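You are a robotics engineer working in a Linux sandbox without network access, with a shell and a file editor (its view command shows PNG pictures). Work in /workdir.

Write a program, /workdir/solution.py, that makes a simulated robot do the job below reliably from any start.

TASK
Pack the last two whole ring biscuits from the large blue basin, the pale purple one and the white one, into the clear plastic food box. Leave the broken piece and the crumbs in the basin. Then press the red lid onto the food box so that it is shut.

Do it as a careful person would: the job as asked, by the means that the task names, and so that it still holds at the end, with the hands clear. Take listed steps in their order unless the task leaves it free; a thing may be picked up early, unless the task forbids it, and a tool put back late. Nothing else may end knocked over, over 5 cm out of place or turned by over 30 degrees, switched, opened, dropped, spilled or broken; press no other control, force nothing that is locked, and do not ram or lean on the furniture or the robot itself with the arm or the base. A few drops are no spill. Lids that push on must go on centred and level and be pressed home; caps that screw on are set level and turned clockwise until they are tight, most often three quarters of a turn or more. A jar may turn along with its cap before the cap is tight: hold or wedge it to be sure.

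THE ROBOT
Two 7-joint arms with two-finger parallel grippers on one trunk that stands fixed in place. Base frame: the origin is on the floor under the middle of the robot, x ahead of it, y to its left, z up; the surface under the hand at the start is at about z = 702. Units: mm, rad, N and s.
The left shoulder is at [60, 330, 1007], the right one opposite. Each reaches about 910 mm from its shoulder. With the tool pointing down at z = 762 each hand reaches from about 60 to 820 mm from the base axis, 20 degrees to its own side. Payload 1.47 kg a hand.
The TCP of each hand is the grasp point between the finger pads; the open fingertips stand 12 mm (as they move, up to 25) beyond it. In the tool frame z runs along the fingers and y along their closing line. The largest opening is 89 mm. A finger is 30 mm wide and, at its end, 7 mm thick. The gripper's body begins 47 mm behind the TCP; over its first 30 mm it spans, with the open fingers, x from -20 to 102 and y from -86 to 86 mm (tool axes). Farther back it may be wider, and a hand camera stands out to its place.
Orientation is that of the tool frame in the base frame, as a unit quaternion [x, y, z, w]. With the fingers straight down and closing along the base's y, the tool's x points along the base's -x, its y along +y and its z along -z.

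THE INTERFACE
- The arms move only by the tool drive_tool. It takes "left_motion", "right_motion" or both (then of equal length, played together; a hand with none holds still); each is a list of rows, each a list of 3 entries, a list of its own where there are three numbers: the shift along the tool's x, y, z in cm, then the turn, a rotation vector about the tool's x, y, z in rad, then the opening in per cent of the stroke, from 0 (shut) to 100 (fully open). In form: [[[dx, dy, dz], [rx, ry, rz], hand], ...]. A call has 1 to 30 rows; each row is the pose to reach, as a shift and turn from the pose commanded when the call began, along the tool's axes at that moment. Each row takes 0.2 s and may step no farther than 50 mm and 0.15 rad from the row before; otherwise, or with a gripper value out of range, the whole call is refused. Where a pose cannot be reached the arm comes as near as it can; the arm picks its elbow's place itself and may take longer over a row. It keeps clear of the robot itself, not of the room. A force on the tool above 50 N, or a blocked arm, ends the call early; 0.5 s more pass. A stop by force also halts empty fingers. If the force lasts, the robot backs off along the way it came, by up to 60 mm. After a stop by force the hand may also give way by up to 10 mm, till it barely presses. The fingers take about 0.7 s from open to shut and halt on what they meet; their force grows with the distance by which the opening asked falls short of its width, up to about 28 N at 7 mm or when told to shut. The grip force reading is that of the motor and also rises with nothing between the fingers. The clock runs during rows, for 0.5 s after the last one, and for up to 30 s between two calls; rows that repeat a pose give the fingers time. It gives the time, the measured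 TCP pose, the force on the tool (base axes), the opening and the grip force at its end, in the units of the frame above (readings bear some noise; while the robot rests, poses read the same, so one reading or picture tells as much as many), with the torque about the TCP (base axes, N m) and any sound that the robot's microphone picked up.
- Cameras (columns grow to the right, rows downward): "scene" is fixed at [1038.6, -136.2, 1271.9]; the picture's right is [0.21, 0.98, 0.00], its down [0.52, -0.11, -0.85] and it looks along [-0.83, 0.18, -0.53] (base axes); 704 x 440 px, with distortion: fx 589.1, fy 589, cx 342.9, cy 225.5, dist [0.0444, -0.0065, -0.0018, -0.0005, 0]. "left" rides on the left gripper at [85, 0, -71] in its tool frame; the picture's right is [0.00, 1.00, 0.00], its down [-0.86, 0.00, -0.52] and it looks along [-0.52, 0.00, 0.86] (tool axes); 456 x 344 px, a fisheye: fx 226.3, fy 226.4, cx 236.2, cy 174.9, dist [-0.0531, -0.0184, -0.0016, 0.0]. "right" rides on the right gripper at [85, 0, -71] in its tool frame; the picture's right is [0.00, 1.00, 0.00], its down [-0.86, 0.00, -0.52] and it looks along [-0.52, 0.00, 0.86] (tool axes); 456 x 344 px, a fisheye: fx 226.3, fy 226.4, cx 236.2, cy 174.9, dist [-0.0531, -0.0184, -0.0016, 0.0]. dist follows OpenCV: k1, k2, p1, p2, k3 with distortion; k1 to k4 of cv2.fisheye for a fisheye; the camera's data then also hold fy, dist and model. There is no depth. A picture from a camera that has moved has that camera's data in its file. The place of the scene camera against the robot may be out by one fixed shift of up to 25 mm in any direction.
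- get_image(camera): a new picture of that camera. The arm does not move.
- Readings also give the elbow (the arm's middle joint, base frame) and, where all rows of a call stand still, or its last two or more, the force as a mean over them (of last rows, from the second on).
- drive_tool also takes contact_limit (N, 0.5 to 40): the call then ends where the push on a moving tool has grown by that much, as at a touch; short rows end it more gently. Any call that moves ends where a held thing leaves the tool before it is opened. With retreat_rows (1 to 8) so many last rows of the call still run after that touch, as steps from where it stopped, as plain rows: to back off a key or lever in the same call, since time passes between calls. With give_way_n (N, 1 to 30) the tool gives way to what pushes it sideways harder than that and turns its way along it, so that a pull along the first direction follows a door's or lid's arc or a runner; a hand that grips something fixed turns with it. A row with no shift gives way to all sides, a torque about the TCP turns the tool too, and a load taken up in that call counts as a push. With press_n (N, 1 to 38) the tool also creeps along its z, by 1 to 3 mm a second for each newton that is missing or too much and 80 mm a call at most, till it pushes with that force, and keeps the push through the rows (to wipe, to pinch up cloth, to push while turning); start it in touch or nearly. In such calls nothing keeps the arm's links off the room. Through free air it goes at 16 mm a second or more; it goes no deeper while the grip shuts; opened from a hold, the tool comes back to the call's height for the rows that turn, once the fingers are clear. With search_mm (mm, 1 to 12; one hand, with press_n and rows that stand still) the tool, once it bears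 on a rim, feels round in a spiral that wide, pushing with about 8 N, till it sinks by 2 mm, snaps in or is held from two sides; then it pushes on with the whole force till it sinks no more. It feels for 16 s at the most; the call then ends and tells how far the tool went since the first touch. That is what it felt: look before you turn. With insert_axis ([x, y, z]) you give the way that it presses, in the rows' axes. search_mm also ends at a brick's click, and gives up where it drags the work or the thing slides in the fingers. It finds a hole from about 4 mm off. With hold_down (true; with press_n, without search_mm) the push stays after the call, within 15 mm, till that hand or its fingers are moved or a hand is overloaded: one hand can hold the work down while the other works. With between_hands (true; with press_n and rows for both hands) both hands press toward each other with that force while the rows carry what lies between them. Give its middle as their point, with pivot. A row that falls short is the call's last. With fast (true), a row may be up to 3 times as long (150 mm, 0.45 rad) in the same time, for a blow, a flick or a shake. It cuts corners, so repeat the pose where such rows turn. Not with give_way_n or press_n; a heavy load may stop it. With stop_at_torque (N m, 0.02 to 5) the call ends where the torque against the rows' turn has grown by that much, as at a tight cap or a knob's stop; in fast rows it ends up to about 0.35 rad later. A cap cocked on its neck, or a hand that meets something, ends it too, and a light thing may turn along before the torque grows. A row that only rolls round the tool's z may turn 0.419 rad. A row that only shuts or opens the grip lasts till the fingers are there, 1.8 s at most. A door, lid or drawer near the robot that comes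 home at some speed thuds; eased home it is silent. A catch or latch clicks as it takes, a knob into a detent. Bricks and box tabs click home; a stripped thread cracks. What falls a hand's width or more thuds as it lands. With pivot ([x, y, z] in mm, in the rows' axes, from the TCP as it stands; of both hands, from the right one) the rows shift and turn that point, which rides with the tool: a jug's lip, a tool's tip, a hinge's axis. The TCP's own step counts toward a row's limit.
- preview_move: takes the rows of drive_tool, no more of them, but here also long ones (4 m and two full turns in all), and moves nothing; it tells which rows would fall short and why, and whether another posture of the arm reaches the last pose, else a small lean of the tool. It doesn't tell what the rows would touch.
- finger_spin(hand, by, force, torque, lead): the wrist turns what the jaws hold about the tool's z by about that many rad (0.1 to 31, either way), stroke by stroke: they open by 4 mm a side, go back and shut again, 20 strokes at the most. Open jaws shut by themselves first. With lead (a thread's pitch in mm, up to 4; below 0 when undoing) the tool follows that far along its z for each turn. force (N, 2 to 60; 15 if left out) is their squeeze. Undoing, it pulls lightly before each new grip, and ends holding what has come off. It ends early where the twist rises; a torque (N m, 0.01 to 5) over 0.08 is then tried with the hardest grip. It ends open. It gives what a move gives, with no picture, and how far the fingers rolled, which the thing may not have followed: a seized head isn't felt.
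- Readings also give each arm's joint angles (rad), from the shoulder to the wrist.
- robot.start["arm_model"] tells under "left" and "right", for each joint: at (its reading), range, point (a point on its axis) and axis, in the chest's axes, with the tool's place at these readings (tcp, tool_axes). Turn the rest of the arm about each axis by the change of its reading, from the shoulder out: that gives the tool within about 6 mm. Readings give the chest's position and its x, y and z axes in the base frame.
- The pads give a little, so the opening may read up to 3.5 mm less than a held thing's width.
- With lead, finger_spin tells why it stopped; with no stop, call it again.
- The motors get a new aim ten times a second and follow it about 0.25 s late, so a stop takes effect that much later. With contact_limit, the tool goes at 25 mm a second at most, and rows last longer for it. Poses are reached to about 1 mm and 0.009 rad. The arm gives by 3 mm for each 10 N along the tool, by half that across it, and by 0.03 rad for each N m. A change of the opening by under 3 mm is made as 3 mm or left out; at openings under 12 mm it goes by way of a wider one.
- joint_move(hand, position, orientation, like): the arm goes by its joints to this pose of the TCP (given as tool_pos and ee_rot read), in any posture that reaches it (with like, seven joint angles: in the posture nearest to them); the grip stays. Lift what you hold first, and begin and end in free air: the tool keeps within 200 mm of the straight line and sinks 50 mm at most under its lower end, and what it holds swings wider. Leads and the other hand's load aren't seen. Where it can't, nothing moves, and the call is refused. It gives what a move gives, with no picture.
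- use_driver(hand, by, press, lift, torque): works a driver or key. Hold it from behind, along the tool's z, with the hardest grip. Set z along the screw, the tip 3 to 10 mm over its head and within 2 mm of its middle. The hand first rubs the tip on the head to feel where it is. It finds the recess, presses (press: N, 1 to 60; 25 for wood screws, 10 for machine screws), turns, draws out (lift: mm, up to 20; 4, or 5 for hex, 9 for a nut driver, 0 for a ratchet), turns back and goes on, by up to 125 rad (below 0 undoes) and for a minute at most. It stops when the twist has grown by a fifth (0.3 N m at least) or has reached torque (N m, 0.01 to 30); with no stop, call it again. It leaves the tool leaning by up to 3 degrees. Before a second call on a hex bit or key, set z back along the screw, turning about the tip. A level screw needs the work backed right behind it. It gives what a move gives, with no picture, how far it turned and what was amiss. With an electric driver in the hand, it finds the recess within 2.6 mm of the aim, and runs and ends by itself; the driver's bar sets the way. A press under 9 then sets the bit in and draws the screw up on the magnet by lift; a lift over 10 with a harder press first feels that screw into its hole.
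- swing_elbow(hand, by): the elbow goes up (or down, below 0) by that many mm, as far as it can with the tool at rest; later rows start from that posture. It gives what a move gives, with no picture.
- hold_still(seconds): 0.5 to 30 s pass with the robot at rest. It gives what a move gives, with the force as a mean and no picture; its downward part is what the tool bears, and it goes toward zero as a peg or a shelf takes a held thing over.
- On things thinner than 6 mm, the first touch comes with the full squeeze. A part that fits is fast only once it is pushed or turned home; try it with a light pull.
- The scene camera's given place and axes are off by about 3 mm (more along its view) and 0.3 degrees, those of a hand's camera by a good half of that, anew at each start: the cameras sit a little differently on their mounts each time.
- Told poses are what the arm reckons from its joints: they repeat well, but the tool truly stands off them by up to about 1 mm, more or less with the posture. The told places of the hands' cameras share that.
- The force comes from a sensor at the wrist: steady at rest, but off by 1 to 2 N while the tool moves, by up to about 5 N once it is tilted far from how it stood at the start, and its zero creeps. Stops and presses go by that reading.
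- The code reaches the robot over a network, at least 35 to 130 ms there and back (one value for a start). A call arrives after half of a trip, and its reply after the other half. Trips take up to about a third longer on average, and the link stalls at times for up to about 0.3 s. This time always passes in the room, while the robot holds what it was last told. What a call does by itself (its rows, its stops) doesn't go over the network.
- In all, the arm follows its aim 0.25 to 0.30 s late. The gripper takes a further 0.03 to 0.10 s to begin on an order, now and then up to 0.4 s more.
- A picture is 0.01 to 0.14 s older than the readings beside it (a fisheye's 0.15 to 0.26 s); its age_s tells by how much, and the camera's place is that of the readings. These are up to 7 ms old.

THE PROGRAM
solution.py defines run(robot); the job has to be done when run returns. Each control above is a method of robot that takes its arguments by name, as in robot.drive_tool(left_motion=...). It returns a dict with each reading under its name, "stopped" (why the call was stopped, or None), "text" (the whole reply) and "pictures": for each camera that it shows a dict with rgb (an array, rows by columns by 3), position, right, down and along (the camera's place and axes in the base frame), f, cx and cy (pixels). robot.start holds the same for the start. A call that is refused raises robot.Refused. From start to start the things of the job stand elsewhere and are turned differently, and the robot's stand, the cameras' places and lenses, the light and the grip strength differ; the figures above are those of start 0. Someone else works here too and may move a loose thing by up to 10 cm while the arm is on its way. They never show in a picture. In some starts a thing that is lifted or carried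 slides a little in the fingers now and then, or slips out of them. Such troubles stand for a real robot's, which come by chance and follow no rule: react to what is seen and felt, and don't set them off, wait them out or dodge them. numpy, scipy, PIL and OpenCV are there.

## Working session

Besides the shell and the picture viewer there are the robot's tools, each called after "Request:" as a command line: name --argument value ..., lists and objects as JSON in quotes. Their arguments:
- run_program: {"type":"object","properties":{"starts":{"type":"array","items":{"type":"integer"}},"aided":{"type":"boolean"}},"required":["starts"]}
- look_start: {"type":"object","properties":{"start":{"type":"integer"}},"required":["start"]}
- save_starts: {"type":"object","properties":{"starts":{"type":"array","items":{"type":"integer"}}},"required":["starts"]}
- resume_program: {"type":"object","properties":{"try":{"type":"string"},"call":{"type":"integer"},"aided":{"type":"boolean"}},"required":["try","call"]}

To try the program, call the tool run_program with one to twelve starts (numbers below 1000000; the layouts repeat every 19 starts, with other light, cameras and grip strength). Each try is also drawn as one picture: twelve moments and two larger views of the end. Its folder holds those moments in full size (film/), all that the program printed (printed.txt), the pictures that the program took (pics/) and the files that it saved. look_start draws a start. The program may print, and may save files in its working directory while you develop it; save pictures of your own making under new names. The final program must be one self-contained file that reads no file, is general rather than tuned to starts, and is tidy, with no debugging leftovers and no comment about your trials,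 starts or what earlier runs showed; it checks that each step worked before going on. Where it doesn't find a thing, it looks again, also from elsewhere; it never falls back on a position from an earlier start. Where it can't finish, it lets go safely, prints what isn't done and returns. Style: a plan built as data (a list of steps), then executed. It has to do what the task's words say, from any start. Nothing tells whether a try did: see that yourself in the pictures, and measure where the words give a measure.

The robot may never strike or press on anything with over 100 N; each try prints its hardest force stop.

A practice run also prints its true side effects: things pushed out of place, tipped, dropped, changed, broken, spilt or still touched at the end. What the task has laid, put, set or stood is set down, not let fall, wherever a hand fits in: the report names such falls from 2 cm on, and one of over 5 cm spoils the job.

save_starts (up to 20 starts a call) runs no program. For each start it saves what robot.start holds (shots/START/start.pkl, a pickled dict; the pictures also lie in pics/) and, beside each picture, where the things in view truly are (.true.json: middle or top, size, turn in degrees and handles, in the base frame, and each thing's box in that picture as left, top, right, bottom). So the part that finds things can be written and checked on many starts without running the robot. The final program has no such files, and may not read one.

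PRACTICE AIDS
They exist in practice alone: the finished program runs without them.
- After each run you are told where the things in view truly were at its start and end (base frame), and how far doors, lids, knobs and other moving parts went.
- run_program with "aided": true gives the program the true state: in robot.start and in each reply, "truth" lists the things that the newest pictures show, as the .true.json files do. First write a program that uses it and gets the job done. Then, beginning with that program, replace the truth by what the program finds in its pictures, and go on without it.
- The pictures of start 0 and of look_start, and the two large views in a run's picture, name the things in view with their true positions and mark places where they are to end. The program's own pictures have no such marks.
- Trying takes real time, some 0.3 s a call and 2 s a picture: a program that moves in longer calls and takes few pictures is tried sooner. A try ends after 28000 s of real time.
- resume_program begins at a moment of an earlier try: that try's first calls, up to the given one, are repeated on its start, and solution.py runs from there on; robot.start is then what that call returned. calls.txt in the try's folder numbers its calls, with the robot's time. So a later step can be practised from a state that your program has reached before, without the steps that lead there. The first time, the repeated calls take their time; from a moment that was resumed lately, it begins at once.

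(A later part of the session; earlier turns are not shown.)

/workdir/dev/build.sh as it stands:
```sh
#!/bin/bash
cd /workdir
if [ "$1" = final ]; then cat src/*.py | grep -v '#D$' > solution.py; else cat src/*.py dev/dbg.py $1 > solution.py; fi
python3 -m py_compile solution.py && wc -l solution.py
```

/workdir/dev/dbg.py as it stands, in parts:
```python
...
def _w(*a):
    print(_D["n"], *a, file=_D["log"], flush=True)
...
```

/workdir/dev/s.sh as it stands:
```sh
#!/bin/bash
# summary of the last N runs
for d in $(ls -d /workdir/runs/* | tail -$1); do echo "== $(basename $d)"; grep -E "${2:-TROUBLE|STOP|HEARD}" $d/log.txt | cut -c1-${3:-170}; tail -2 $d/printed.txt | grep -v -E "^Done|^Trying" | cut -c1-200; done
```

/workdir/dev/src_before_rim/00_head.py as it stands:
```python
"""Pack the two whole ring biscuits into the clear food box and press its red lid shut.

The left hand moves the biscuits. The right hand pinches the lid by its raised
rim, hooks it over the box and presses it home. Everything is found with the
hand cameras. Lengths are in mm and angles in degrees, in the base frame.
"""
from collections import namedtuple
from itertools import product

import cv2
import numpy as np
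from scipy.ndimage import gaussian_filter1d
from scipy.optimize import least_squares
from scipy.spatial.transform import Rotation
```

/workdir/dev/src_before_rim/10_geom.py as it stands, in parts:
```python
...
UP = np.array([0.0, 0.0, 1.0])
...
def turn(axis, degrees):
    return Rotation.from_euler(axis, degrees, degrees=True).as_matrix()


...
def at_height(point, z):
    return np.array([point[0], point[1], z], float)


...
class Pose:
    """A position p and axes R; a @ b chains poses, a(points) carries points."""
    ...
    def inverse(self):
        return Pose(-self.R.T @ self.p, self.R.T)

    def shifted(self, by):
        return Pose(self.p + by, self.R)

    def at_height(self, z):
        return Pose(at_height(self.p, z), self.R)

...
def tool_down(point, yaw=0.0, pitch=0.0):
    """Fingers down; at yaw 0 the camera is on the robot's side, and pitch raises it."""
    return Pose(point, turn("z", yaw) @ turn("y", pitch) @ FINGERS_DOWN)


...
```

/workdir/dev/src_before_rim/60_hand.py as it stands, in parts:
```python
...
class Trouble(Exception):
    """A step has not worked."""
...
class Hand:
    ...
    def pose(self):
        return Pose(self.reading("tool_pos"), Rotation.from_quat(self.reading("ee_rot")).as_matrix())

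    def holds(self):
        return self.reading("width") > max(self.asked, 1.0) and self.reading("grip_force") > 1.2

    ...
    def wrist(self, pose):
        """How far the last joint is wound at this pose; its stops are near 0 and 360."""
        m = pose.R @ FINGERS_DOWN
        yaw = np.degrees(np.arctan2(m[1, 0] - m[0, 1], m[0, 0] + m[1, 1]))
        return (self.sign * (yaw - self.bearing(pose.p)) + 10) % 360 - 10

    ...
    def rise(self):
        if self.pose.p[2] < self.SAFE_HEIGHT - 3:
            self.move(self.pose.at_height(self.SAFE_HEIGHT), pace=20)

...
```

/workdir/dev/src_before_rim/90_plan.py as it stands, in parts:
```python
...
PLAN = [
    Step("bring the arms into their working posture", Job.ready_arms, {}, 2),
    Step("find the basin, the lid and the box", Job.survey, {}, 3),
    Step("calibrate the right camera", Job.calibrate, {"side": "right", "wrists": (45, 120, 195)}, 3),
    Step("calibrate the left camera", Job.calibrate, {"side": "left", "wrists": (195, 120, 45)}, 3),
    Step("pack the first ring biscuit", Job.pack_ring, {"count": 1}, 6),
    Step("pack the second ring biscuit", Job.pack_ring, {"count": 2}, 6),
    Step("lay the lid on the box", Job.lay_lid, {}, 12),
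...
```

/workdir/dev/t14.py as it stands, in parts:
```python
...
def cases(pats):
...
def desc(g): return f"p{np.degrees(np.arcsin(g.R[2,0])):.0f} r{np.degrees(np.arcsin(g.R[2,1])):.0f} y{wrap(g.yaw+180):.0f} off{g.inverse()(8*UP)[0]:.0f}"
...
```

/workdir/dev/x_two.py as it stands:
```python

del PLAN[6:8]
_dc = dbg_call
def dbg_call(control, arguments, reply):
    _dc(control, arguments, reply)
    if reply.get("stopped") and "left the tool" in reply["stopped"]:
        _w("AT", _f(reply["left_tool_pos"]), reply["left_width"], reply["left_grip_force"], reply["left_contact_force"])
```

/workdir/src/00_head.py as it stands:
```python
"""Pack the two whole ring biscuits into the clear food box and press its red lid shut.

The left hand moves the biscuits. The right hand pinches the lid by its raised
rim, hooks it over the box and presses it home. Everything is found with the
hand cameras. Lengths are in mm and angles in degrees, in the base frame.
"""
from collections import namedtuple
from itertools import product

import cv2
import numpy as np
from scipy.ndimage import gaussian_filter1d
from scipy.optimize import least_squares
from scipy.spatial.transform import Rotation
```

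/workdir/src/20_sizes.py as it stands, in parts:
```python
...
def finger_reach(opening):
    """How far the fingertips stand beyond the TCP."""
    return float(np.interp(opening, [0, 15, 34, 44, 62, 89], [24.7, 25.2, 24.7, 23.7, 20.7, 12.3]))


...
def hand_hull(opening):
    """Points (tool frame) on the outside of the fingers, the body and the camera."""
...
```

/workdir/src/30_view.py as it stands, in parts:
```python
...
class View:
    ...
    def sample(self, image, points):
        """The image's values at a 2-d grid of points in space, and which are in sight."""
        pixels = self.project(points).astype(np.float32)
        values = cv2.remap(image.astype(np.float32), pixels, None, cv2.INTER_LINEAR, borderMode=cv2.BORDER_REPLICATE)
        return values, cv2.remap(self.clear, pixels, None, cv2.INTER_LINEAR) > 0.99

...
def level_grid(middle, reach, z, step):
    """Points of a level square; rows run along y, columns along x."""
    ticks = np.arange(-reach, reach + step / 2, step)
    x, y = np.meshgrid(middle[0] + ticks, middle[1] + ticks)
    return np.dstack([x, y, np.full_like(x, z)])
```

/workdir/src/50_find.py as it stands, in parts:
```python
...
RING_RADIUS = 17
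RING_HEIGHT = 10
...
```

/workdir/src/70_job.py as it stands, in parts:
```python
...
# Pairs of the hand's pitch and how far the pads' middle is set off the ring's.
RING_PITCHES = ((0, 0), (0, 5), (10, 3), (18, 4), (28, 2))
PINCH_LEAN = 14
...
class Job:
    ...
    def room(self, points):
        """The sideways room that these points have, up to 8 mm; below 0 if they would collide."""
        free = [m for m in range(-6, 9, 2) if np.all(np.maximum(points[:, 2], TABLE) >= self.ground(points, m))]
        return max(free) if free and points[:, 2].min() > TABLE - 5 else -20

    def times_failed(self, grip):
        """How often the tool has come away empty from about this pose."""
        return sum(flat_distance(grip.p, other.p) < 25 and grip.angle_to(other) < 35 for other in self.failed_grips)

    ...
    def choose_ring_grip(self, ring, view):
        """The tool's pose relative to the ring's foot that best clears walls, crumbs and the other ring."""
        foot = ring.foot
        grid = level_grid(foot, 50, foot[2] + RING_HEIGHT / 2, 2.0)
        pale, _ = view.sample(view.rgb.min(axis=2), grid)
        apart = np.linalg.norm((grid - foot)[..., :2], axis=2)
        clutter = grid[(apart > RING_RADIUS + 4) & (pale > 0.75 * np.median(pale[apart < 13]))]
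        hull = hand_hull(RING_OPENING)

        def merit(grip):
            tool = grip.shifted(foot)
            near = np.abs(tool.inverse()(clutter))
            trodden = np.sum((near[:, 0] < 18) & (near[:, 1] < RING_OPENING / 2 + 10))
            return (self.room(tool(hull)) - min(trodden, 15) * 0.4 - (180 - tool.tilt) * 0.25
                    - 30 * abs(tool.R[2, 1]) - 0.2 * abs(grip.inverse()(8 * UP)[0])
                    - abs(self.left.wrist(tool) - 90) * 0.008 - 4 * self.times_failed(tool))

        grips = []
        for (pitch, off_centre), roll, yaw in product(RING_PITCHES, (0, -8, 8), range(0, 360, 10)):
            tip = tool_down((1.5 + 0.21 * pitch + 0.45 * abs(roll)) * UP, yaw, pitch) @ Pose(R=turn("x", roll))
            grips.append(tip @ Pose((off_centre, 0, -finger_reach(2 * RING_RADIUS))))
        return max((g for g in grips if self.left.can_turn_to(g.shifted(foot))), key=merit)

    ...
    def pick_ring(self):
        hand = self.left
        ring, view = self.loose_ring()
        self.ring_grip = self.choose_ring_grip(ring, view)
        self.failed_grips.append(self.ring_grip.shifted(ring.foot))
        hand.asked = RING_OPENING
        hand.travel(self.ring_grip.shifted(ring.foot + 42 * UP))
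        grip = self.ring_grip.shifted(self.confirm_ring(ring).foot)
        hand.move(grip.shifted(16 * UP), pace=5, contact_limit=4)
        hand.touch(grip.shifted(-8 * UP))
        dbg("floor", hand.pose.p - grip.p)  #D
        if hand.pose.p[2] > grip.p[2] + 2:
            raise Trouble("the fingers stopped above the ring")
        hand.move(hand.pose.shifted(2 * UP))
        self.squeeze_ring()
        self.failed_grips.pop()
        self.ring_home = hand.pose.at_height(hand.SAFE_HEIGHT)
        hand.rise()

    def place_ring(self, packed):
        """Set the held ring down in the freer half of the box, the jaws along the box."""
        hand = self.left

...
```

View /workdir/dev/a.jpg

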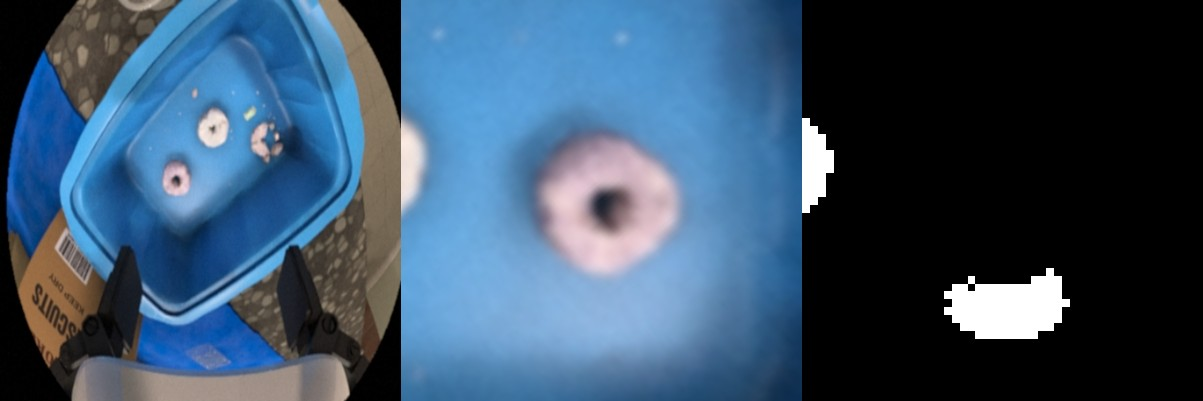

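```bash
cd /workdir && python3 - <<'E'
def sub(p, pairs):
    s=open(p).read()
    for a,b in pairs:
        assert s.count(a)==1,(a,s.count(a))
        s=s.replace(a,b)
    open(p,'w').write(s)
sub('src/70_job.py',[
(', (18, 4), (28, 2))',', (18, 4))'),
('''        pale, _ = view.sample(view.rgb.min(axis=2), grid)
        apart = np.linalg.norm((grid - foot)[..., :2], axis=2)
        clutter = grid[(apart > RING_RADIUS + 4) & (pale > 0.75 * np.median(pale[apart < 13]))]
''','''        pale, _ = view.sample(2 * view.rgb.min(axis=2) - view.rgb.max(axis=2), grid)
        apart = np.linalg.norm((grid - foot)[..., :2], axis=2)
        clutter = grid[(apart > RING_RADIUS + 4) & (pale > 0.75 * np.median(pale[apart < 13]))]
'''),
('''                    - 30 * abs(tool.R[2, 1]) - 0.2 * abs(grip.inverse()(8 * UP)[0])
                    - abs(self.left.wrist(tool) - 90) * 0.008 - 4 * self.times_failed(tool))

        grips = []
        for (pitch, off_centre), roll, yaw in product(RING_PITCHES, (0, -8, 8), range(0, 360, 10)):
            tip = tool_down((1.5 + 0.21 * pitch + 0.45 * abs(roll)) * UP, yaw, pitch) @ Pose(R=turn("x", roll))
            grips.append(tip @ Pose((off_centre, 0, -finger_reach(2 * RING_RADIUS))))
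''','''                    - 0.2 * abs(grip.inverse()(8 * UP)[0]) - abs(self.left.wrist(tool) - 90) * 0.008
                    - 4 * self.times_failed(tool))

        reach = finger_reach(2 * RING_RADIUS)
        grips = [tool_down((1.5 + 0.21 * pitch) * UP, yaw, pitch) @ Pose((off_centre, 0, -reach))
                 for pitch, off_centre in RING_PITCHES for yaw in range(0, 360, 10)]
'''),
('''        self.failed_grips.pop()
        self.ring_home = hand.pose.at_height(hand.SAFE_HEIGHT)
        hand.rise()
''','''        self.ring_home = hand.pose.at_height(hand.SAFE_HEIGHT)
        hand.rise()
        if not hand.holds():
            raise Trouble("the ring did not come up with the fingers")
        self.failed_grips.pop()
'''),
])
sub('src/00_head.py',[('from itertools import product\n','')])
sub('src/90_plan.py',[('{"count": 1}, 6','{"count": 1}, 8'),('{"count": 2}, 6','{"count": 2}, 8')])
E
cat > dev/t15.py <<'E'
from dev.t14 import *
from collections import Counter
C=Counter(); cl=[]
for d,n,job,ring,view in cases(['029','034','041','042','049']):
    foot=ring.foot
    grid = level_grid(foot, 50, foot[2] + RING_HEIGHT / 2, 2.0)
    pale, _ = view.sample(2*view.rgb.min(axis=2)-view.rgb.max(axis=2), grid)
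    apart = np.linalg.norm((grid - foot)[..., :2], axis=2)
    mask=(apart > RING_RADIUS + 4) & (pale > 0.75 * np.median(pale[apart < 13]))
    g=job.choose_ring_grip(ring,view)
    k='purple' if ring.purple>1.045 else 'white'
    C[k,desc(g),job.room(g.shifted(foot)(hand_hull(44)))]+=1; cl.append((k,int(mask.sum())))
for k in sorted(C): print(k,C[k])
for k in ('purple','white'): print(k,sorted(c for a,c in cl if a==k))
E
python3 -m dev.t15; dev/build.sh dev/x_two.py
```

```text
('purple', 'p0 r0 y10 off0', 2) 1
('purple', 'p0 r0 y20 off-5', 0) 1
('purple', 'p0 r0 y30 off-5', 0) 1
('purple', 'p0 r0 y30 off-5', 2) 1
('purple', 'p0 r0 y30 off0', 2) 15
('purple', 'p10 r0 y-160 off-2', 2) 1
('purple', 'p10 r0 y-180 off-2', 6) 25
('white', 'p10 r0 y70 off-2', 8) 17
('white', 'p10 r0 y80 off-2', 8) 22
purple [0, 0, 3, 16, 22, 26, 26, 26, 26, 26, 26, 27, 27, 27, 27, 27, 27, 27, 28, 28, 28, 29, 29, 29, 29, 29, 29, 29, 29, 29, 30, 30, 30, 30, 30, 31, 31, 31, 32, 32, 32, 32, 32, 33, 35]
white [63, 66, 70, 71, 73, 75, 76, 77, 77, 78, 79, 79, 79, 80, 80, 80, 80, 81, 81, 81, 81, 81, 81, 82, 82, 82, 82, 83, 83, 85, 86, 86, 86, 87, 87, 87, 88, 89, 96]
1178 solution.py
```

```bash
cd /workdir && cat dev/x_two.py > dev/x_alt.py && cat >> dev/x_alt.py <<'E'
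del PLAN[2]
_choose = Job.choose_ring_grip
_A = dict(n=0)
def choose(self, ring, view):
    global RING_PITCHES
    _A["n"] += 1
    RING_PITCHES = [[(0, 5)], [(18, 4)]][(_A["n"] + int(self.basin.p[1] > 235)) % 2]
    _w("grip", RING_PITCHES)
    return _choose(self, ring, view)
Job.choose_ring_grip = choose
E
dev/build.sh dev/x_alt.py
```

```text
1188 solution.py
```

Request:
run_program --starts '[313,150777,3,7]' --aided true

```text
start 313: the program ran to its end; ended at 142 s after 87 calls; force stops 0; side effects: none; picture: runs/050_start313/film.png
truly, at the start (base frame, mm): ring biscuit middle [645.0, 260.0, 712.0], turned -90.0 degrees; food box middle [501.0, 99.0, 732.0], turned 2.0 degrees; ring biscuit middle [585.0, 250.0, 711.0], turned -90.0 degrees; lid middle [600.0, -130.0, 720.0], turned -90.0 degrees; large serving basin middle [600.0, 260.0, 743.0], turned -90.0 degrees; icing crumb middle [545.0, 265.0, 707.0], turned -92.0 degrees; broken biscuit middle [548.0, 292.0, 709.0], turned -92.0 degrees; icing crumb middle [536.0, 309.0, 708.0], turned -92.0 degrees; icing crumb middle [552.0, 310.0, 708.0], turned -93.0 degrees
truly, at the end (base frame, mm): ring biscuit middle [523.0, 98.0, 713.0], turned -27.0 degrees; food box middle [501.0, 99.0, 732.0], turned 2.0 degrees; ring biscuit middle [478.0, 98.0, 712.0], turned -77.0 degrees; icing crumb middle [536.0, 309.0, 708.0], turned -92.0 degrees; icing crumb middle [552.0, 310.0, 708.0], turned -93.0 degrees; broken biscuit middle [548.0, 292.0, 709.0], turned -92.0 degrees; large serving basin middle [600.0, 260.0, 743.0], turned -90.0 degrees; icing crumb middle [545.0, 265.0, 707.0], turned -92.0 degrees; lid middle [600.0, -130.0, 720.0], turned -90.0 degrees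; tongs middle [575.0, -640.0, 717.0], turned 2.0 degrees
Done: both ring biscuits are in the food box, and its lid has snapped shut.

start 150777: the program ran to its end; ended at 180 s after 103 calls; force stops 0; side effects: none; picture: runs/050_start150777/film.png
truly, at the start (base frame, mm): ring biscuit middle [595.0, 160.0, 712.0], turned -90.0 degrees; food box middle [507.0, -25.0, 732.0], turned 169.0 degrees; ring biscuit middle [535.0, 150.0, 711.0], turned -90.0 degrees; large serving basin middle [550.0, 160.0, 743.0], turned -90.0 degrees; icing crumb middle [486.0, 209.0, 708.0], turned -92.0 degrees; broken biscuit middle [498.0, 192.0, 709.0], turned -92.0 degrees; icing crumb middle [495.0, 165.0, 707.0], turned -92.0 degrees; lid middle [550.0, -230.0, 720.0], turned -90.0 degrees
truly, at the end (base frame, mm): ring biscuit middle [530.0, -29.0, 713.0], turned 169.0 degrees; food box middle [507.0, -25.0, 732.0], turned 169.0 degrees; ring biscuit middle [485.0, -21.0, 712.0], turned -82.0 degrees; lid middle [550.0, -230.0, 720.0], turned -90.0 degrees; icing crumb middle [486.0, 209.0, 708.0], turned -92.0 degrees; broken biscuit middle [498.0, 191.0, 709.0], turned -92.0 degrees; large serving basin middle [550.0, 159.0, 743.0], turned -90.0 degrees; icing crumb middle [495.0, 165.0, 707.0], turned -92.0 degrees; serving spoon middle [551.0, 696.0, 718.0], turned -89.0 degrees
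Trying to pack the second ring biscuit: the fingers stopped above the ring
Done: both ring biscuits are in the food box, and its lid has snapped shut.

start 3: the program ran to its end; ended at 144 s after 87 calls; force stops 0; side effects: none; picture: runs/050_start3/film.png
truly, at the start (base frame, mm): ring biscuit middle [595.0, 260.0, 712.0], turned -90.0 degrees; food box middle [507.0, 22.0, 732.0], turned -4.0 degrees; ring biscuit middle [535.0, 250.0, 711.0], turned -90.0 degrees; large serving basin middle [550.0, 260.0, 743.0], turned -90.0 degrees; icing crumb middle [495.0, 265.0, 707.0], turned -92.0 degrees; broken biscuit middle [498.0, 292.0, 709.0], turned -92.0 degrees; icing crumb middle [486.0, 310.0, 708.0], turned -92.0 degrees; icing crumb middle [502.0, 310.0, 708.0], turned -93.0 degrees; lid middle [550.0, -130.0, 720.0], turned -90.0 degrees; taped biscuit carton middle [856.0, 261.0, 822.0], turned -88.0 degrees
truly, at the end (base frame, mm): ring biscuit middle [529.0, 20.0, 713.0], turned -33.0 degrees; food box middle [507.0, 22.0, 732.0], turned -4.0 degrees; ring biscuit middle [484.0, 22.0, 712.0], turned -82.0 degrees; large serving basin middle [550.0, 260.0, 743.0], turned -90.0 degrees; icing crumb middle [486.0, 310.0, 708.0], turned -92.0 degrees; icing crumb middle [502.0, 310.0, 708.0], turned -93.0 degrees; broken biscuit middle [498.0, 292.0, 709.0], turned -92.0 degrees; icing crumb middle [495.0, 265.0, 707.0], turned -92.0 degrees; lid middle [550.0, -130.0, 720.0], turned -90.0 degrees; tongs middle [526.0, -640.0, 717.0], turned 2.0 degrees
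Done: both ring biscuits are in the food box, and its lid has snapped shut.

start 7: the program ran to its end; ended at 182 s after 103 calls; force stops 0; side effects: none; picture: runs/050_start7/film.png
truly, at the start (base frame, mm): ring biscuit middle [595.0, 210.0, 712.0], turned -90.0 degrees; food box middle [484.0, 23.0, 732.0], turned -8.0 degrees; ring biscuit middle [535.0, 200.0, 711.0], turned -90.0 degrees; large serving basin middle [550.0, 210.0, 743.0], turned -90.0 degrees; icing crumb middle [486.0, 259.0, 708.0], turned -92.0 degrees; lid middle [550.0, -180.0, 720.0], turned -90.0 degrees; icing crumb middle [502.0, 260.0, 708.0], turned -93.0 degrees; broken biscuit middle [498.0, 242.0, 709.0], turned -92.0 degrees; icing crumb middle [495.0, 215.0, 707.0], turned -92.0 degrees
truly, at the end (base frame, mm): ring biscuit middle [506.0, 20.0, 713.0], turned 177.0 degrees; food box middle [484.0, 23.0, 732.0], turned -8.0 degrees; ring biscuit middle [461.0, 25.0, 712.0], turned -84.0 degrees; icing crumb middle [486.0, 259.0, 708.0], turned -92.0 degrees; icing crumb middle [502.0, 260.0, 708.0], turned -93.0 degrees; large serving basin middle [550.0, 209.0, 743.0], turned -90.0 degrees; broken biscuit middle [498.0, 242.0, 709.0], turned -92.0 degrees; icing crumb middle [495.0, 215.0, 707.0], turned -92.0 degrees; lid middle [550.0, -180.0, 720.0], turned -90.0 degrees; tongs middle [525.0, -690.0, 717.0], turned 2.0 degrees
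Trying to pack the second ring biscuit: the fingers stopped above the ring
Done: both ring biscuits are in the food box, and its lid has snapped shut.
```

```bash
cd /workdir && dev/s.sh 4 "grip|floor|squeeze| set |AT|HEARD|TROUBLE" 100 | tr '\n' ';'; echo; python3 -m dev.t13 050
```

```text
== 050_start150777;30 grip [(18, 4)];36 floor [-0.6 -0.5 -2.9];41 squeeze [31.2] [33.9] [5.8];48 set [0.0 0.3 -1.0] [5.2];62 grip [(0, 5)];68 floor [0.3 -0.4 3.6];68 TROUBLE the fingers stopped above the ring;78 grip [(18, 4)];84 floor [0.6 -0.4 -3.0];89 squeeze [31.2] [32.8] [4.7];96 set [0.5 -0.0 -0.7] [4.3];== 050_start3;30 grip [(0, 5)];36 floor [-0.2 -0.2 -2.4];41 squeeze [31.2] [34.1] [5.2];48 set [0.1 -0.2 -0.4] [4.1];62 grip [(18, 4)];68 floor [0.0 0.7 -2.8];73 squeeze [31.2] [32.8] [3.1];80 set [0.4 0.1 -0.8] [2.7];== 050_start313;30 grip [(0, 5)];36 floor [0.4 0.2 -2.6];41 squeeze [31.2] [34.1] [9.4];48 set [-0.2 -0.5 -0.5] [9.6];62 grip [(18, 4)];68 floor [0.1 -0.1 -2.8];73 squeeze [31.2] [32.8] [4.6];80 set [0.2 0.5 -0.7] [4.9];== 050_start7;30 grip [(18, 4)];36 floor [-0.3 0.4 -2.9];41 squeeze [31.2] [33.9] [5.1];48 set [-0.3 -0.3 0.2] [4.4];62 grip [(0, 5)];68 floor [0.2 0.7 3.4];68 TROUBLE the fingers stopped above the ring;78 grip [(18, 4)];84 floor [0.6 0.3 -3.0];89 squeeze [31.2] [32.8] [4.7];96 set [0.1 0.0 -0.7] [3.5];
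050_start150777 p18 r-0 y180 | p-0 r-0 y180 | p18 r0 y70
050_start3 p0 r0 y30 | p18 r-0 y80
050_start313 p0 r-0 y30 | p18 r0 y80
050_start7 p18 r-0 y180 | p0 r0 y-180 | p18 r-0 y80
```

```bash
cd /workdir && dev/build.sh final && grep -c -E "dbg|product|truth" solution.py; awk 'length>120' solution.py; cp solution.py dev/final_v2.py; md5sum solution.py
```

```text
1115 solution.py
0
b5091b3e0c7aec2f9e0b29ba795c7475  solution.py
```

Request:
run_program --starts '[313,150777,5001,5002,5003,5004,5005,5006,5007,5008,5009,5010]'

```text
start 313: the program ran to its end; ended at 254 s after 146 calls; force stops 0; side effects: none; picture: runs/051_start313/film.png
truly, at the start (base frame, mm): ring biscuit middle [645.0, 260.0, 712.0], turned -90.0 degrees; food box middle [501.0, 99.0, 732.0], turned 2.0 degrees; ring biscuit middle [585.0, 250.0, 711.0], turned -90.0 degrees; lid middle [600.0, -130.0, 720.0], turned -90.0 degrees; large serving basin middle [600.0, 260.0, 743.0], turned -90.0 degrees; icing crumb middle [545.0, 265.0, 707.0], turned -92.0 degrees; broken biscuit middle [548.0, 292.0, 709.0], turned -92.0 degrees; icing crumb middle [536.0, 309.0, 708.0], turned -92.0 degrees; icing crumb middle [552.0, 310.0, 708.0], turned -93.0 degrees
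truly, at the end (base frame, mm): ring biscuit middle [526.0, 98.0, 713.0], turned -177.0 degrees; food box middle [502.0, 98.0, 732.0], turned 3.0 degrees; ring biscuit middle [479.0, 96.0, 712.0], turned -76.0 degrees; icing crumb middle [536.0, 309.0, 708.0], turned -92.0 degrees; icing crumb middle [552.0, 310.0, 708.0], turned -93.0 degrees; broken biscuit middle [548.0, 292.0, 709.0], turned -92.0 degrees; large serving basin middle [600.0, 260.0, 743.0], turned -90.0 degrees; icing crumb middle [545.0, 265.0, 707.0], turned -92.0 degrees; lid middle [502.0, 98.0, 763.0], turned 3.0 degrees; tongs middle [575.0, -640.0, 717.0], turned 2.0 degrees
Done: both ring biscuits are in the food box, and its lid has snapped shut.

start 150777: the program ran to its end; ended at 253 s after 146 calls; force stops 0; side effects: none; picture: runs/051_start150777/film.png
truly, at the start (base frame, mm): ring biscuit middle [595.0, 160.0, 712.0], turned -90.0 degrees; food box middle [507.0, -25.0, 732.0], turned 169.0 degrees; ring biscuit middle [535.0, 150.0, 711.0], turned -90.0 degrees; large serving basin middle [550.0, 160.0, 743.0], turned -90.0 degrees; icing crumb middle [486.0, 209.0, 708.0], turned -92.0 degrees; broken biscuit middle [498.0, 192.0, 709.0], turned -92.0 degrees; icing crumb middle [495.0, 165.0, 707.0], turned -92.0 degrees; lid middle [550.0, -230.0, 720.0], turned -90.0 degrees
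truly, at the end (base frame, mm): ring biscuit middle [534.0, -31.0, 713.0], turned 168.0 degrees; food box middle [509.0, -26.0, 732.0], turned 169.0 degrees; ring biscuit middle [487.0, -23.0, 712.0], turned -82.0 degrees; icing crumb middle [486.0, 209.0, 708.0], turned -92.0 degrees; broken biscuit middle [498.0, 192.0, 709.0], turned -92.0 degrees; large serving basin middle [550.0, 160.0, 743.0], turned -90.0 degrees; icing crumb middle [495.0, 165.0, 707.0], turned -92.0 degrees; lid middle [509.0, -26.0, 761.0], turned -11.0 degrees; serving spoon middle [551.0, 696.0, 718.0], turned -89.0 degrees
Done: both ring biscuits are in the food box, and its lid has snapped shut.

start 5001: the program ran to its end; ended at 290 s after 167 calls; force stops 0; side effects: none; picture: runs/051_start5001/film.png
truly, at the start (base frame, mm): ring biscuit middle [595.0, 260.0, 712.0], turned -90.0 degrees; food box middle [537.0, 47.0, 732.0], turned -20.0 degrees; ring biscuit middle [535.0, 250.0, 711.0], turned -90.0 degrees; lid middle [550.0, -130.0, 720.0], turned -90.0 degrees; large serving basin middle [550.0, 260.0, 743.0], turned -90.0 degrees; icing crumb middle [486.0, 309.0, 708.0], turned -92.0 degrees; icing crumb middle [481.0, 299.0, 707.0], turned -92.0 degrees; icing crumb middle [480.0, 288.0, 707.0], turned -92.0 degrees; broken biscuit middle [498.0, 292.0, 709.0], turned -92.0 degrees; icing crumb middle [502.0, 310.0, 708.0], turned -93.0 degrees; icing crumb middle [495.0, 265.0, 707.0], turned -92.0 degrees
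truly, at the end (base frame, mm): ring biscuit middle [562.0, 38.0, 713.0], turned 156.0 degrees; food box middle [538.0, 47.0, 732.0], turned -20.0 degrees; ring biscuit middle [517.0, 54.0, 712.0], turned -99.0 degrees; large serving basin middle [550.0, 260.0, 743.0], turned -90.0 degrees; icing crumb middle [486.0, 309.0, 708.0], turned -92.0 degrees; icing crumb middle [481.0, 299.0, 707.0], turned -92.0 degrees; icing crumb middle [502.0, 310.0, 708.0], turned -93.0 degrees; icing crumb middle [480.0, 288.0, 707.0], turned -92.0 degrees; broken biscuit middle [498.0, 292.0, 709.0], turned -92.0 degrees; icing crumb middle [495.0, 265.0, 707.0], turned -92.0 degrees; tongs middle [525.0, -640.0, 717.0], turned 2.0 degrees; lid middle [538.0, 47.0, 761.0], turned -20.0 degrees
Trying to lay the lid on the box: stopped in row 11 (right hand): the held thing left the tool; the commanded pose is now the measured one
Done: both ring biscuits are in the food box, and its lid has snapped shut.

start 5002: the program ran to its end; ended at 249 s after 145 calls; force stops 0; side effects: none; picture: runs/051_start5002/film.png
truly, at the start (base frame, mm): ring biscuit middle [595.0, 260.0, 712.0], turned -90.0 degrees; food box middle [548.0, 63.0, 732.0], turned -145.0 degrees; ring biscuit middle [535.0, 250.0, 711.0], turned -90.0 degrees; large serving basin middle [550.0, 260.0, 743.0], turned -90.0 degrees; icing crumb middle [486.0, 309.0, 708.0], turned -92.0 degrees; broken biscuit middle [498.0, 292.0, 709.0], turned -92.0 degrees; icing crumb middle [495.0, 265.0, 707.0], turned -92.0 degrees; lid middle [550.0, -130.0, 720.0], turned -90.0 degrees; taped biscuit carton middle [856.0, 261.0, 822.0], turned -88.0 degrees
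truly, at the end (base frame, mm): ring biscuit middle [570.0, 78.0, 713.0], turned -143.0 degrees; food box middle [549.0, 63.0, 732.0], turned -144.0 degrees; ring biscuit middle [531.0, 49.0, 712.0], turned -44.0 degrees; large serving basin middle [550.0, 260.0, 743.0], turned -90.0 degrees; icing crumb middle [486.0, 309.0, 708.0], turned -92.0 degrees; broken biscuit middle [498.0, 292.0, 709.0], turned -92.0 degrees; icing crumb middle [495.0, 265.0, 707.0], turned -92.0 degrees; tongs middle [525.0, -640.0, 717.0], turned 2.0 degrees; lid middle [549.0, 63.0, 761.0], turned -144.0 degrees
Done: both ring biscuits are in the food box, and its lid has snapped shut.

start 5003: the program ran to its end; ended at 258 s after 146 calls; force stops 0; side effects: none; picture: runs/051_start5003/film.png
truly, at the start (base frame, mm): ring biscuit middle [595.0, 260.0, 712.0], turned -90.0 degrees; food box middle [432.0, 98.0, 732.0], turned -6.0 degrees; ring biscuit middle [535.0, 250.0, 711.0], turned -90.0 degrees; lid middle [550.0, -130.0, 720.0], turned -90.0 degrees; serving spoon middle [551.0, 796.0, 718.0], turned -89.0 degrees
truly, at the end (base frame, mm): ring biscuit middle [458.0, 94.0, 713.0], turned 174.0 degrees; food box middle [434.0, 98.0, 732.0], turned -6.0 degrees; ring biscuit middle [411.0, 99.0, 712.0], turned -84.0 degrees; large serving basin middle [550.0, 260.0, 743.0], turned -90.0 degrees; icing crumb middle [486.0, 310.0, 708.0], turned -92.0 degrees; icing crumb middle [502.0, 310.0, 708.0], turned -93.0 degrees; broken biscuit middle [498.0, 292.0, 709.0], turned -92.0 degrees; icing crumb middle [495.0, 265.0, 707.0], turned -92.0 degrees; lid middle [434.0, 98.0, 761.0], turned -6.0 degrees; tongs middle [526.0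, -640.0, 717.0], turned 2.0 degrees
Done: both ring biscuits are in the food box, and its lid has snapped shut.

start 5004: the program ran to its end; ended at 246 s after 146 calls; force stops 0; side effects: none; picture: runs/051_start5004/film.png
truly, at the start (base frame, mm): ring biscuit middle [595.0, 210.0, 712.0], turned -90.0 degrees; food box middle [484.0, 23.0, 732.0], turned -8.0 degrees; ring biscuit middle [535.0, 200.0, 711.0], turned -90.0 degrees; large serving basin middle [550.0, 210.0, 743.0], turned -90.0 degrees; icing crumb middle [495.0, 215.0, 707.0], turned -92.0 degrees; lid middle [550.0, -180.0, 720.0], turned -90.0 degrees; broken biscuit middle [498.0, 242.0, 709.0], turned -92.0 degrees; icing crumb middle [486.0, 259.0, 708.0], turned -92.0 degrees
truly, at the end (base frame, mm): ring biscuit middle [509.0, 18.0, 713.0], turned -32.0 degrees; food box middle [485.0, 22.0, 732.0], turned -8.0 degrees; ring biscuit middle [462.0, 26.0, 712.0], turned -78.0 degrees; icing crumb middle [486.0, 259.0, 708.0], turned -92.0 degrees; large serving basin middle [550.0, 210.0, 743.0], turned -90.0 degrees; broken biscuit middle [498.0, 242.0, 709.0], turned -92.0 degrees; icing crumb middle [495.0, 215.0, 707.0], turned -92.0 degrees; lid middle [485.0, 22.0, 761.0], turned -8.0 degrees; tongs middle [525.0, -690.0, 717.0], turned 2.0 degrees
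Done: both ring biscuits are in the food box, and its lid has snapped shut.

start 5005: the program ran to its end; ended at 246 s after 145 calls; force stops 0; side effects: none; picture: runs/051_start5005/film.png
truly, at the start (base frame, mm): ring biscuit middle [545.0, 260.0, 712.0], turned -90.0 degrees; food box middle [467.0, 53.0, 732.0], turned -95.0 degrees; ring biscuit middle [485.0, 250.0, 711.0], turned -90.0 degrees; large serving basin middle [500.0, 260.0, 743.0], turned -90.0 degrees; broken biscuit middle [448.0, 292.0, 709.0], turned -92.0 degrees; icing crumb middle [452.0, 310.0, 708.0], turned -93.0 degrees; icing crumb middle [436.0, 309.0, 708.0], turned -92.0 degrees; icing crumb middle [445.0, 265.0, 707.0], turned -92.0 degrees; icing crumb middle [431.0, 299.0, 707.0], turned -92.0 degrees; lid middle [500.0, -130.0, 720.0], turned -90.0 degrees; taped biscuit carton middle [806.0, 261.0, 822.0], turned -88.0 degrees
truly, at the end (base frame, mm): ring biscuit middle [468.0, 81.0, 713.0], turned -126.0 degrees; food box middle [466.0, 54.0, 732.0], turned -95.0 degrees; ring biscuit middle [464.0, 31.0, 712.0], turned -174.0 degrees; large serving basin middle [500.0, 260.0, 743.0], turned -90.0 degrees; icing crumb middle [436.0, 309.0, 708.0], turned -92.0 degrees; icing crumb middle [452.0, 310.0, 708.0], turned -93.0 degrees; icing crumb middle [431.0, 299.0, 707.0], turned -92.0 degrees; broken biscuit middle [448.0, 292.0, 709.0], turned -92.0 degrees; icing crumb middle [430.0, 288.0, 707.0], turned -92.0 degrees; icing crumb middle [445.0, 265.0, 707.0], turned -92.0 degrees; tongs middle [475.0, -640.0, 717.0], turned 2.0 degrees; lid middle [466.0, 54.0, 761.0], turned -95.0 degrees; taped biscuit carton middle [806.0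, 261.0, 822.0], turned -88.0 degrees
Done: both ring biscuits are in the food box, and its lid has snapped shut.

start 5006: the program ran to its end; ended at 254 s after 146 calls; force stops 0; side effects: none; picture: runs/051_start5006/film.png
truly, at the start (base frame, mm): ring biscuit middle [645.0, 260.0, 712.0], turned -90.0 degrees; food box middle [501.0, 99.0, 732.0], turned 2.0 degrees; ring biscuit middle [585.0, 250.0, 711.0], turned -90.0 degrees; large serving basin middle [600.0, 260.0, 743.0], turned -90.0 degrees; icing crumb middle [536.0, 309.0, 708.0], turned -92.0 degrees; icing crumb middle [552.0, 310.0, 708.0], turned -93.0 degrees; broken biscuit middle [548.0, 292.0, 709.0], turned -92.0 degrees; icing crumb middle [545.0, 265.0, 707.0], turned -92.0 degrees; lid middle [600.0, -130.0, 720.0], turned -90.0 degrees
truly, at the end (base frame, mm): ring biscuit middle [528.0, 100.0, 713.0], turned -177.0 degrees; food box middle [504.0, 99.0, 732.0], turned 3.0 degrees; ring biscuit middle [481.0, 97.0, 712.0], turned -76.0 degrees; icing crumb middle [536.0, 309.0, 708.0], turned -92.0 degrees; icing crumb middle [552.0, 310.0, 708.0], turned -93.0 degrees; broken biscuit middle [548.0, 292.0, 709.0], turned -92.0 degrees; large serving basin middle [600.0, 260.0, 743.0], turned -90.0 degrees; icing crumb middle [545.0, 265.0, 707.0], turned -92.0 degrees; lid middle [504.0, 99.0, 761.0], turned 3.0 degrees; tongs middle [575.0, -640.0, 717.0], turned 2.0 degrees
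Done: both ring biscuits are in the food box, and its lid has snapped shut.

start 5007: the program ran to its end; ended at 261 s after 146 calls; force stops 0; side effects: none; picture: runs/051_start5007/film.png
truly, at the start (base frame, mm): ring biscuit middle [595.0, 260.0, 712.0], turned -90.0 degrees; food box middle [545.0, 25.0, 732.0], turned -1.0 degrees; ring biscuit middle [535.0, 250.0, 711.0], turned -90.0 degrees; lid middle [550.0, -130.0, 720.0], turned -90.0 degrees; large serving basin middle [550.0, 260.0, 743.0], turned -90.0 degrees; icing crumb middle [495.0, 265.0, 707.0], turned -92.0 degrees; broken biscuit middle [498.0, 292.0, 709.0], turned -92.0 degrees; icing crumb middle [486.0, 310.0, 708.0], turned -92.0 degrees
truly, at the end (base frame, mm): ring biscuit middle [571.0, 23.0, 713.0], turned -176.0 degrees; food box middle [546.0, 24.0, 732.0], turned -1.0 degrees; ring biscuit middle [522.0, 24.0, 712.0], turned -79.0 degrees; large serving basin middle [550.0, 260.0, 743.0], turned -90.0 degrees; icing crumb middle [486.0, 310.0, 708.0], turned -92.0 degrees; broken biscuit middle [498.0, 292.0, 709.0], turned -92.0 degrees; icing crumb middle [495.0, 265.0, 707.0], turned -92.0 degrees; tongs middle [526.0, -640.0, 717.0], turned 2.0 degrees; lid middle [546.0, 24.0, 761.0], turned -1.0 degrees
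Done: both ring biscuits are in the food box, and its lid has snapped shut.

start 5008: the program ran to its end; ended at 246 s after 147 calls; force stops 0; side effects: none; picture: runs/051_start5008/film.png
truly, at the start (base frame, mm): ring biscuit middle [645.0, 210.0, 712.0], turned -90.0 degrees; food box middle [528.0, 8.0, 732.0], turned 136.0 degrees; ring biscuit middle [585.0, 200.0, 711.0], turned -90.0 degrees; large serving basin middle [600.0, 210.0, 743.0], turned -90.0 degrees; icing crumb middle [536.0, 259.0, 708.0], turned -92.0 degrees; broken biscuit middle [548.0, 242.0, 709.0], turned -92.0 degrees; icing crumb middle [545.0, 215.0, 707.0], turned -92.0 degrees; icing crumb middle [552.0, 260.0, 708.0], turned -93.0 degrees; lid middle [600.0, -180.0, 720.0], turned -90.0 degrees
truly, at the end (base frame, mm): ring biscuit middle [545.0, -11.0, 713.0], turned -74.0 degrees; food box middle [528.0, 7.0, 732.0], turned 136.0 degrees; ring biscuit middle [510.0, 21.0, 712.0], turned -123.0 degrees; icing crumb middle [536.0, 259.0, 708.0], turned -92.0 degrees; icing crumb middle [552.0, 260.0, 708.0], turned -93.0 degrees; broken biscuit middle [548.0, 242.0, 709.0], turned -92.0 degrees; large serving basin middle [600.0, 210.0, 743.0], turned -90.0 degrees; icing crumb middle [545.0, 215.0, 707.0], turned -92.0 degrees; lid middle [528.0, 7.0, 761.0], turned -44.0 degrees; tongs middle [575.0, -690.0, 717.0], turned 2.0 degrees
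Done: both ring biscuits are in the food box, and its lid has snapped shut.

start 5009: the program ran to its end; ended at 249 s after 146 calls; force stops 0; side effects: none; picture: runs/051_start5009/film.png
truly, at the start (base frame, mm): ring biscuit middle [595.0, 160.0, 712.0], turned -90.0 degrees; food box middle [507.0, -25.0, 732.0], turned 169.0 degrees; ring biscuit middle [535.0, 150.0, 711.0], turned -90.0 degrees; large serving basin middle [550.0, 160.0, 743.0], turned -90.0 degrees; lid middle [550.0, -230.0, 720.0], turned -90.0 degrees; icing crumb middle [480.0, 188.0, 707.0], turned -92.0 degrees; icing crumb middle [481.0, 199.0, 707.0], turned -92.0 degrees; broken biscuit middle [498.0, 192.0, 709.0], turned -92.0 degrees; icing crumb middle [495.0, 165.0, 707.0], turned -92.0 degrees; icing crumb middle [486.0, 209.0, 708.0], turned -92.0 degrees; icing crumb middle [502.0, 210.0, 708.0], turned -93.0 degrees
truly, at the end (base frame, mm): ring biscuit middle [530.0, -31.0, 713.0], turned -41.0 degrees; food box middle [506.0, -26.0, 732.0], turned 169.0 degrees; ring biscuit middle [484.0, -21.0, 712.0], turned -83.0 degrees; icing crumb middle [486.0, 209.0, 708.0], turned -92.0 degrees; icing crumb middle [502.0, 210.0, 708.0], turned -93.0 degrees; icing crumb middle [481.0, 199.0, 707.0], turned -92.0 degrees; icing crumb middle [480.0, 188.0, 707.0], turned -92.0 degrees; broken biscuit middle [498.0, 192.0, 709.0], turned -92.0 degrees; large serving basin middle [550.0, 160.0, 743.0], turned -90.0 degrees; icing crumb middle [495.0, 165.0, 707.0], turned -92.0 degrees; lid middle [506.0, -26.0, 761.0], turned -11.0 degrees
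Done: both ring biscuits are in the food box, and its lid has snapped shut.

start 5010: the program ran to its end; ended at 254 s after 146 calls; force stops 0; side effects: none; picture: runs/051_start5010/film.png
truly, at the start (base frame, mm): ring biscuit middle [595.0, 210.0, 712.0], turned -90.0 degrees; food box middle [469.0, -12.0, 732.0], turned 4.0 degrees; ring biscuit middle [535.0, 200.0, 711.0], turned -90.0 degrees; lid middle [550.0, -180.0, 720.0], turned -90.0 degrees; large serving basin middle [550.0, 210.0, 743.0], turned -90.0 degrees; icing crumb middle [486.0, 259.0, 708.0], turned -92.0 degrees; broken biscuit middle [498.0, 242.0, 709.0], turned -92.0 degrees; icing crumb middle [502.0, 260.0, 708.0], turned -93.0 degrees; icing crumb middle [495.0, 215.0, 707.0], turned -92.0 degrees; taped biscuit carton middle [856.0, 211.0, 822.0], turned -88.0 degrees
truly, at the end (base frame, mm): ring biscuit middle [496.0, -13.0, 713.0], turned -26.0 degrees; food box middle [470.0, -12.0, 732.0], turned 3.0 degrees; ring biscuit middle [447.0, -14.0, 712.0], turned -68.0 degrees; icing crumb middle [486.0, 259.0, 708.0], turned -92.0 degrees; icing crumb middle [502.0, 260.0, 708.0], turned -93.0 degrees; large serving basin middle [550.0, 210.0, 743.0], turned -90.0 degrees; broken biscuit middle [498.0, 242.0, 709.0], turned -92.0 degrees; icing crumb middle [495.0, 215.0, 707.0], turned -92.0 degrees; lid middle [470.0, -12.0, 761.0], turned 3.0 degrees; tongs middle [525.0, -690.0, 717.0], turned 2.0 degrees
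Done: both ring biscuits are in the food box, and its lid has snapped shut.
```

```bash
cd /workdir && md5sum solution.py dev/final_v2.py && wc -l solution.py && ls runs | tail -15
```

```text
b5091b3e0c7aec2f9e0b29ba795c7475  solution.py
b5091b3e0c7aec2f9e0b29ba795c7475  dev/final_v2.py
1115 solution.py
050_start3
050_start313
050_start7
051_start150777
051_start313
051_start5001
051_start5002
051_start5003
051_start5004
051_start5005
051_start5006
051_start5007
051_start5008
051_start5009
051_start5010
```

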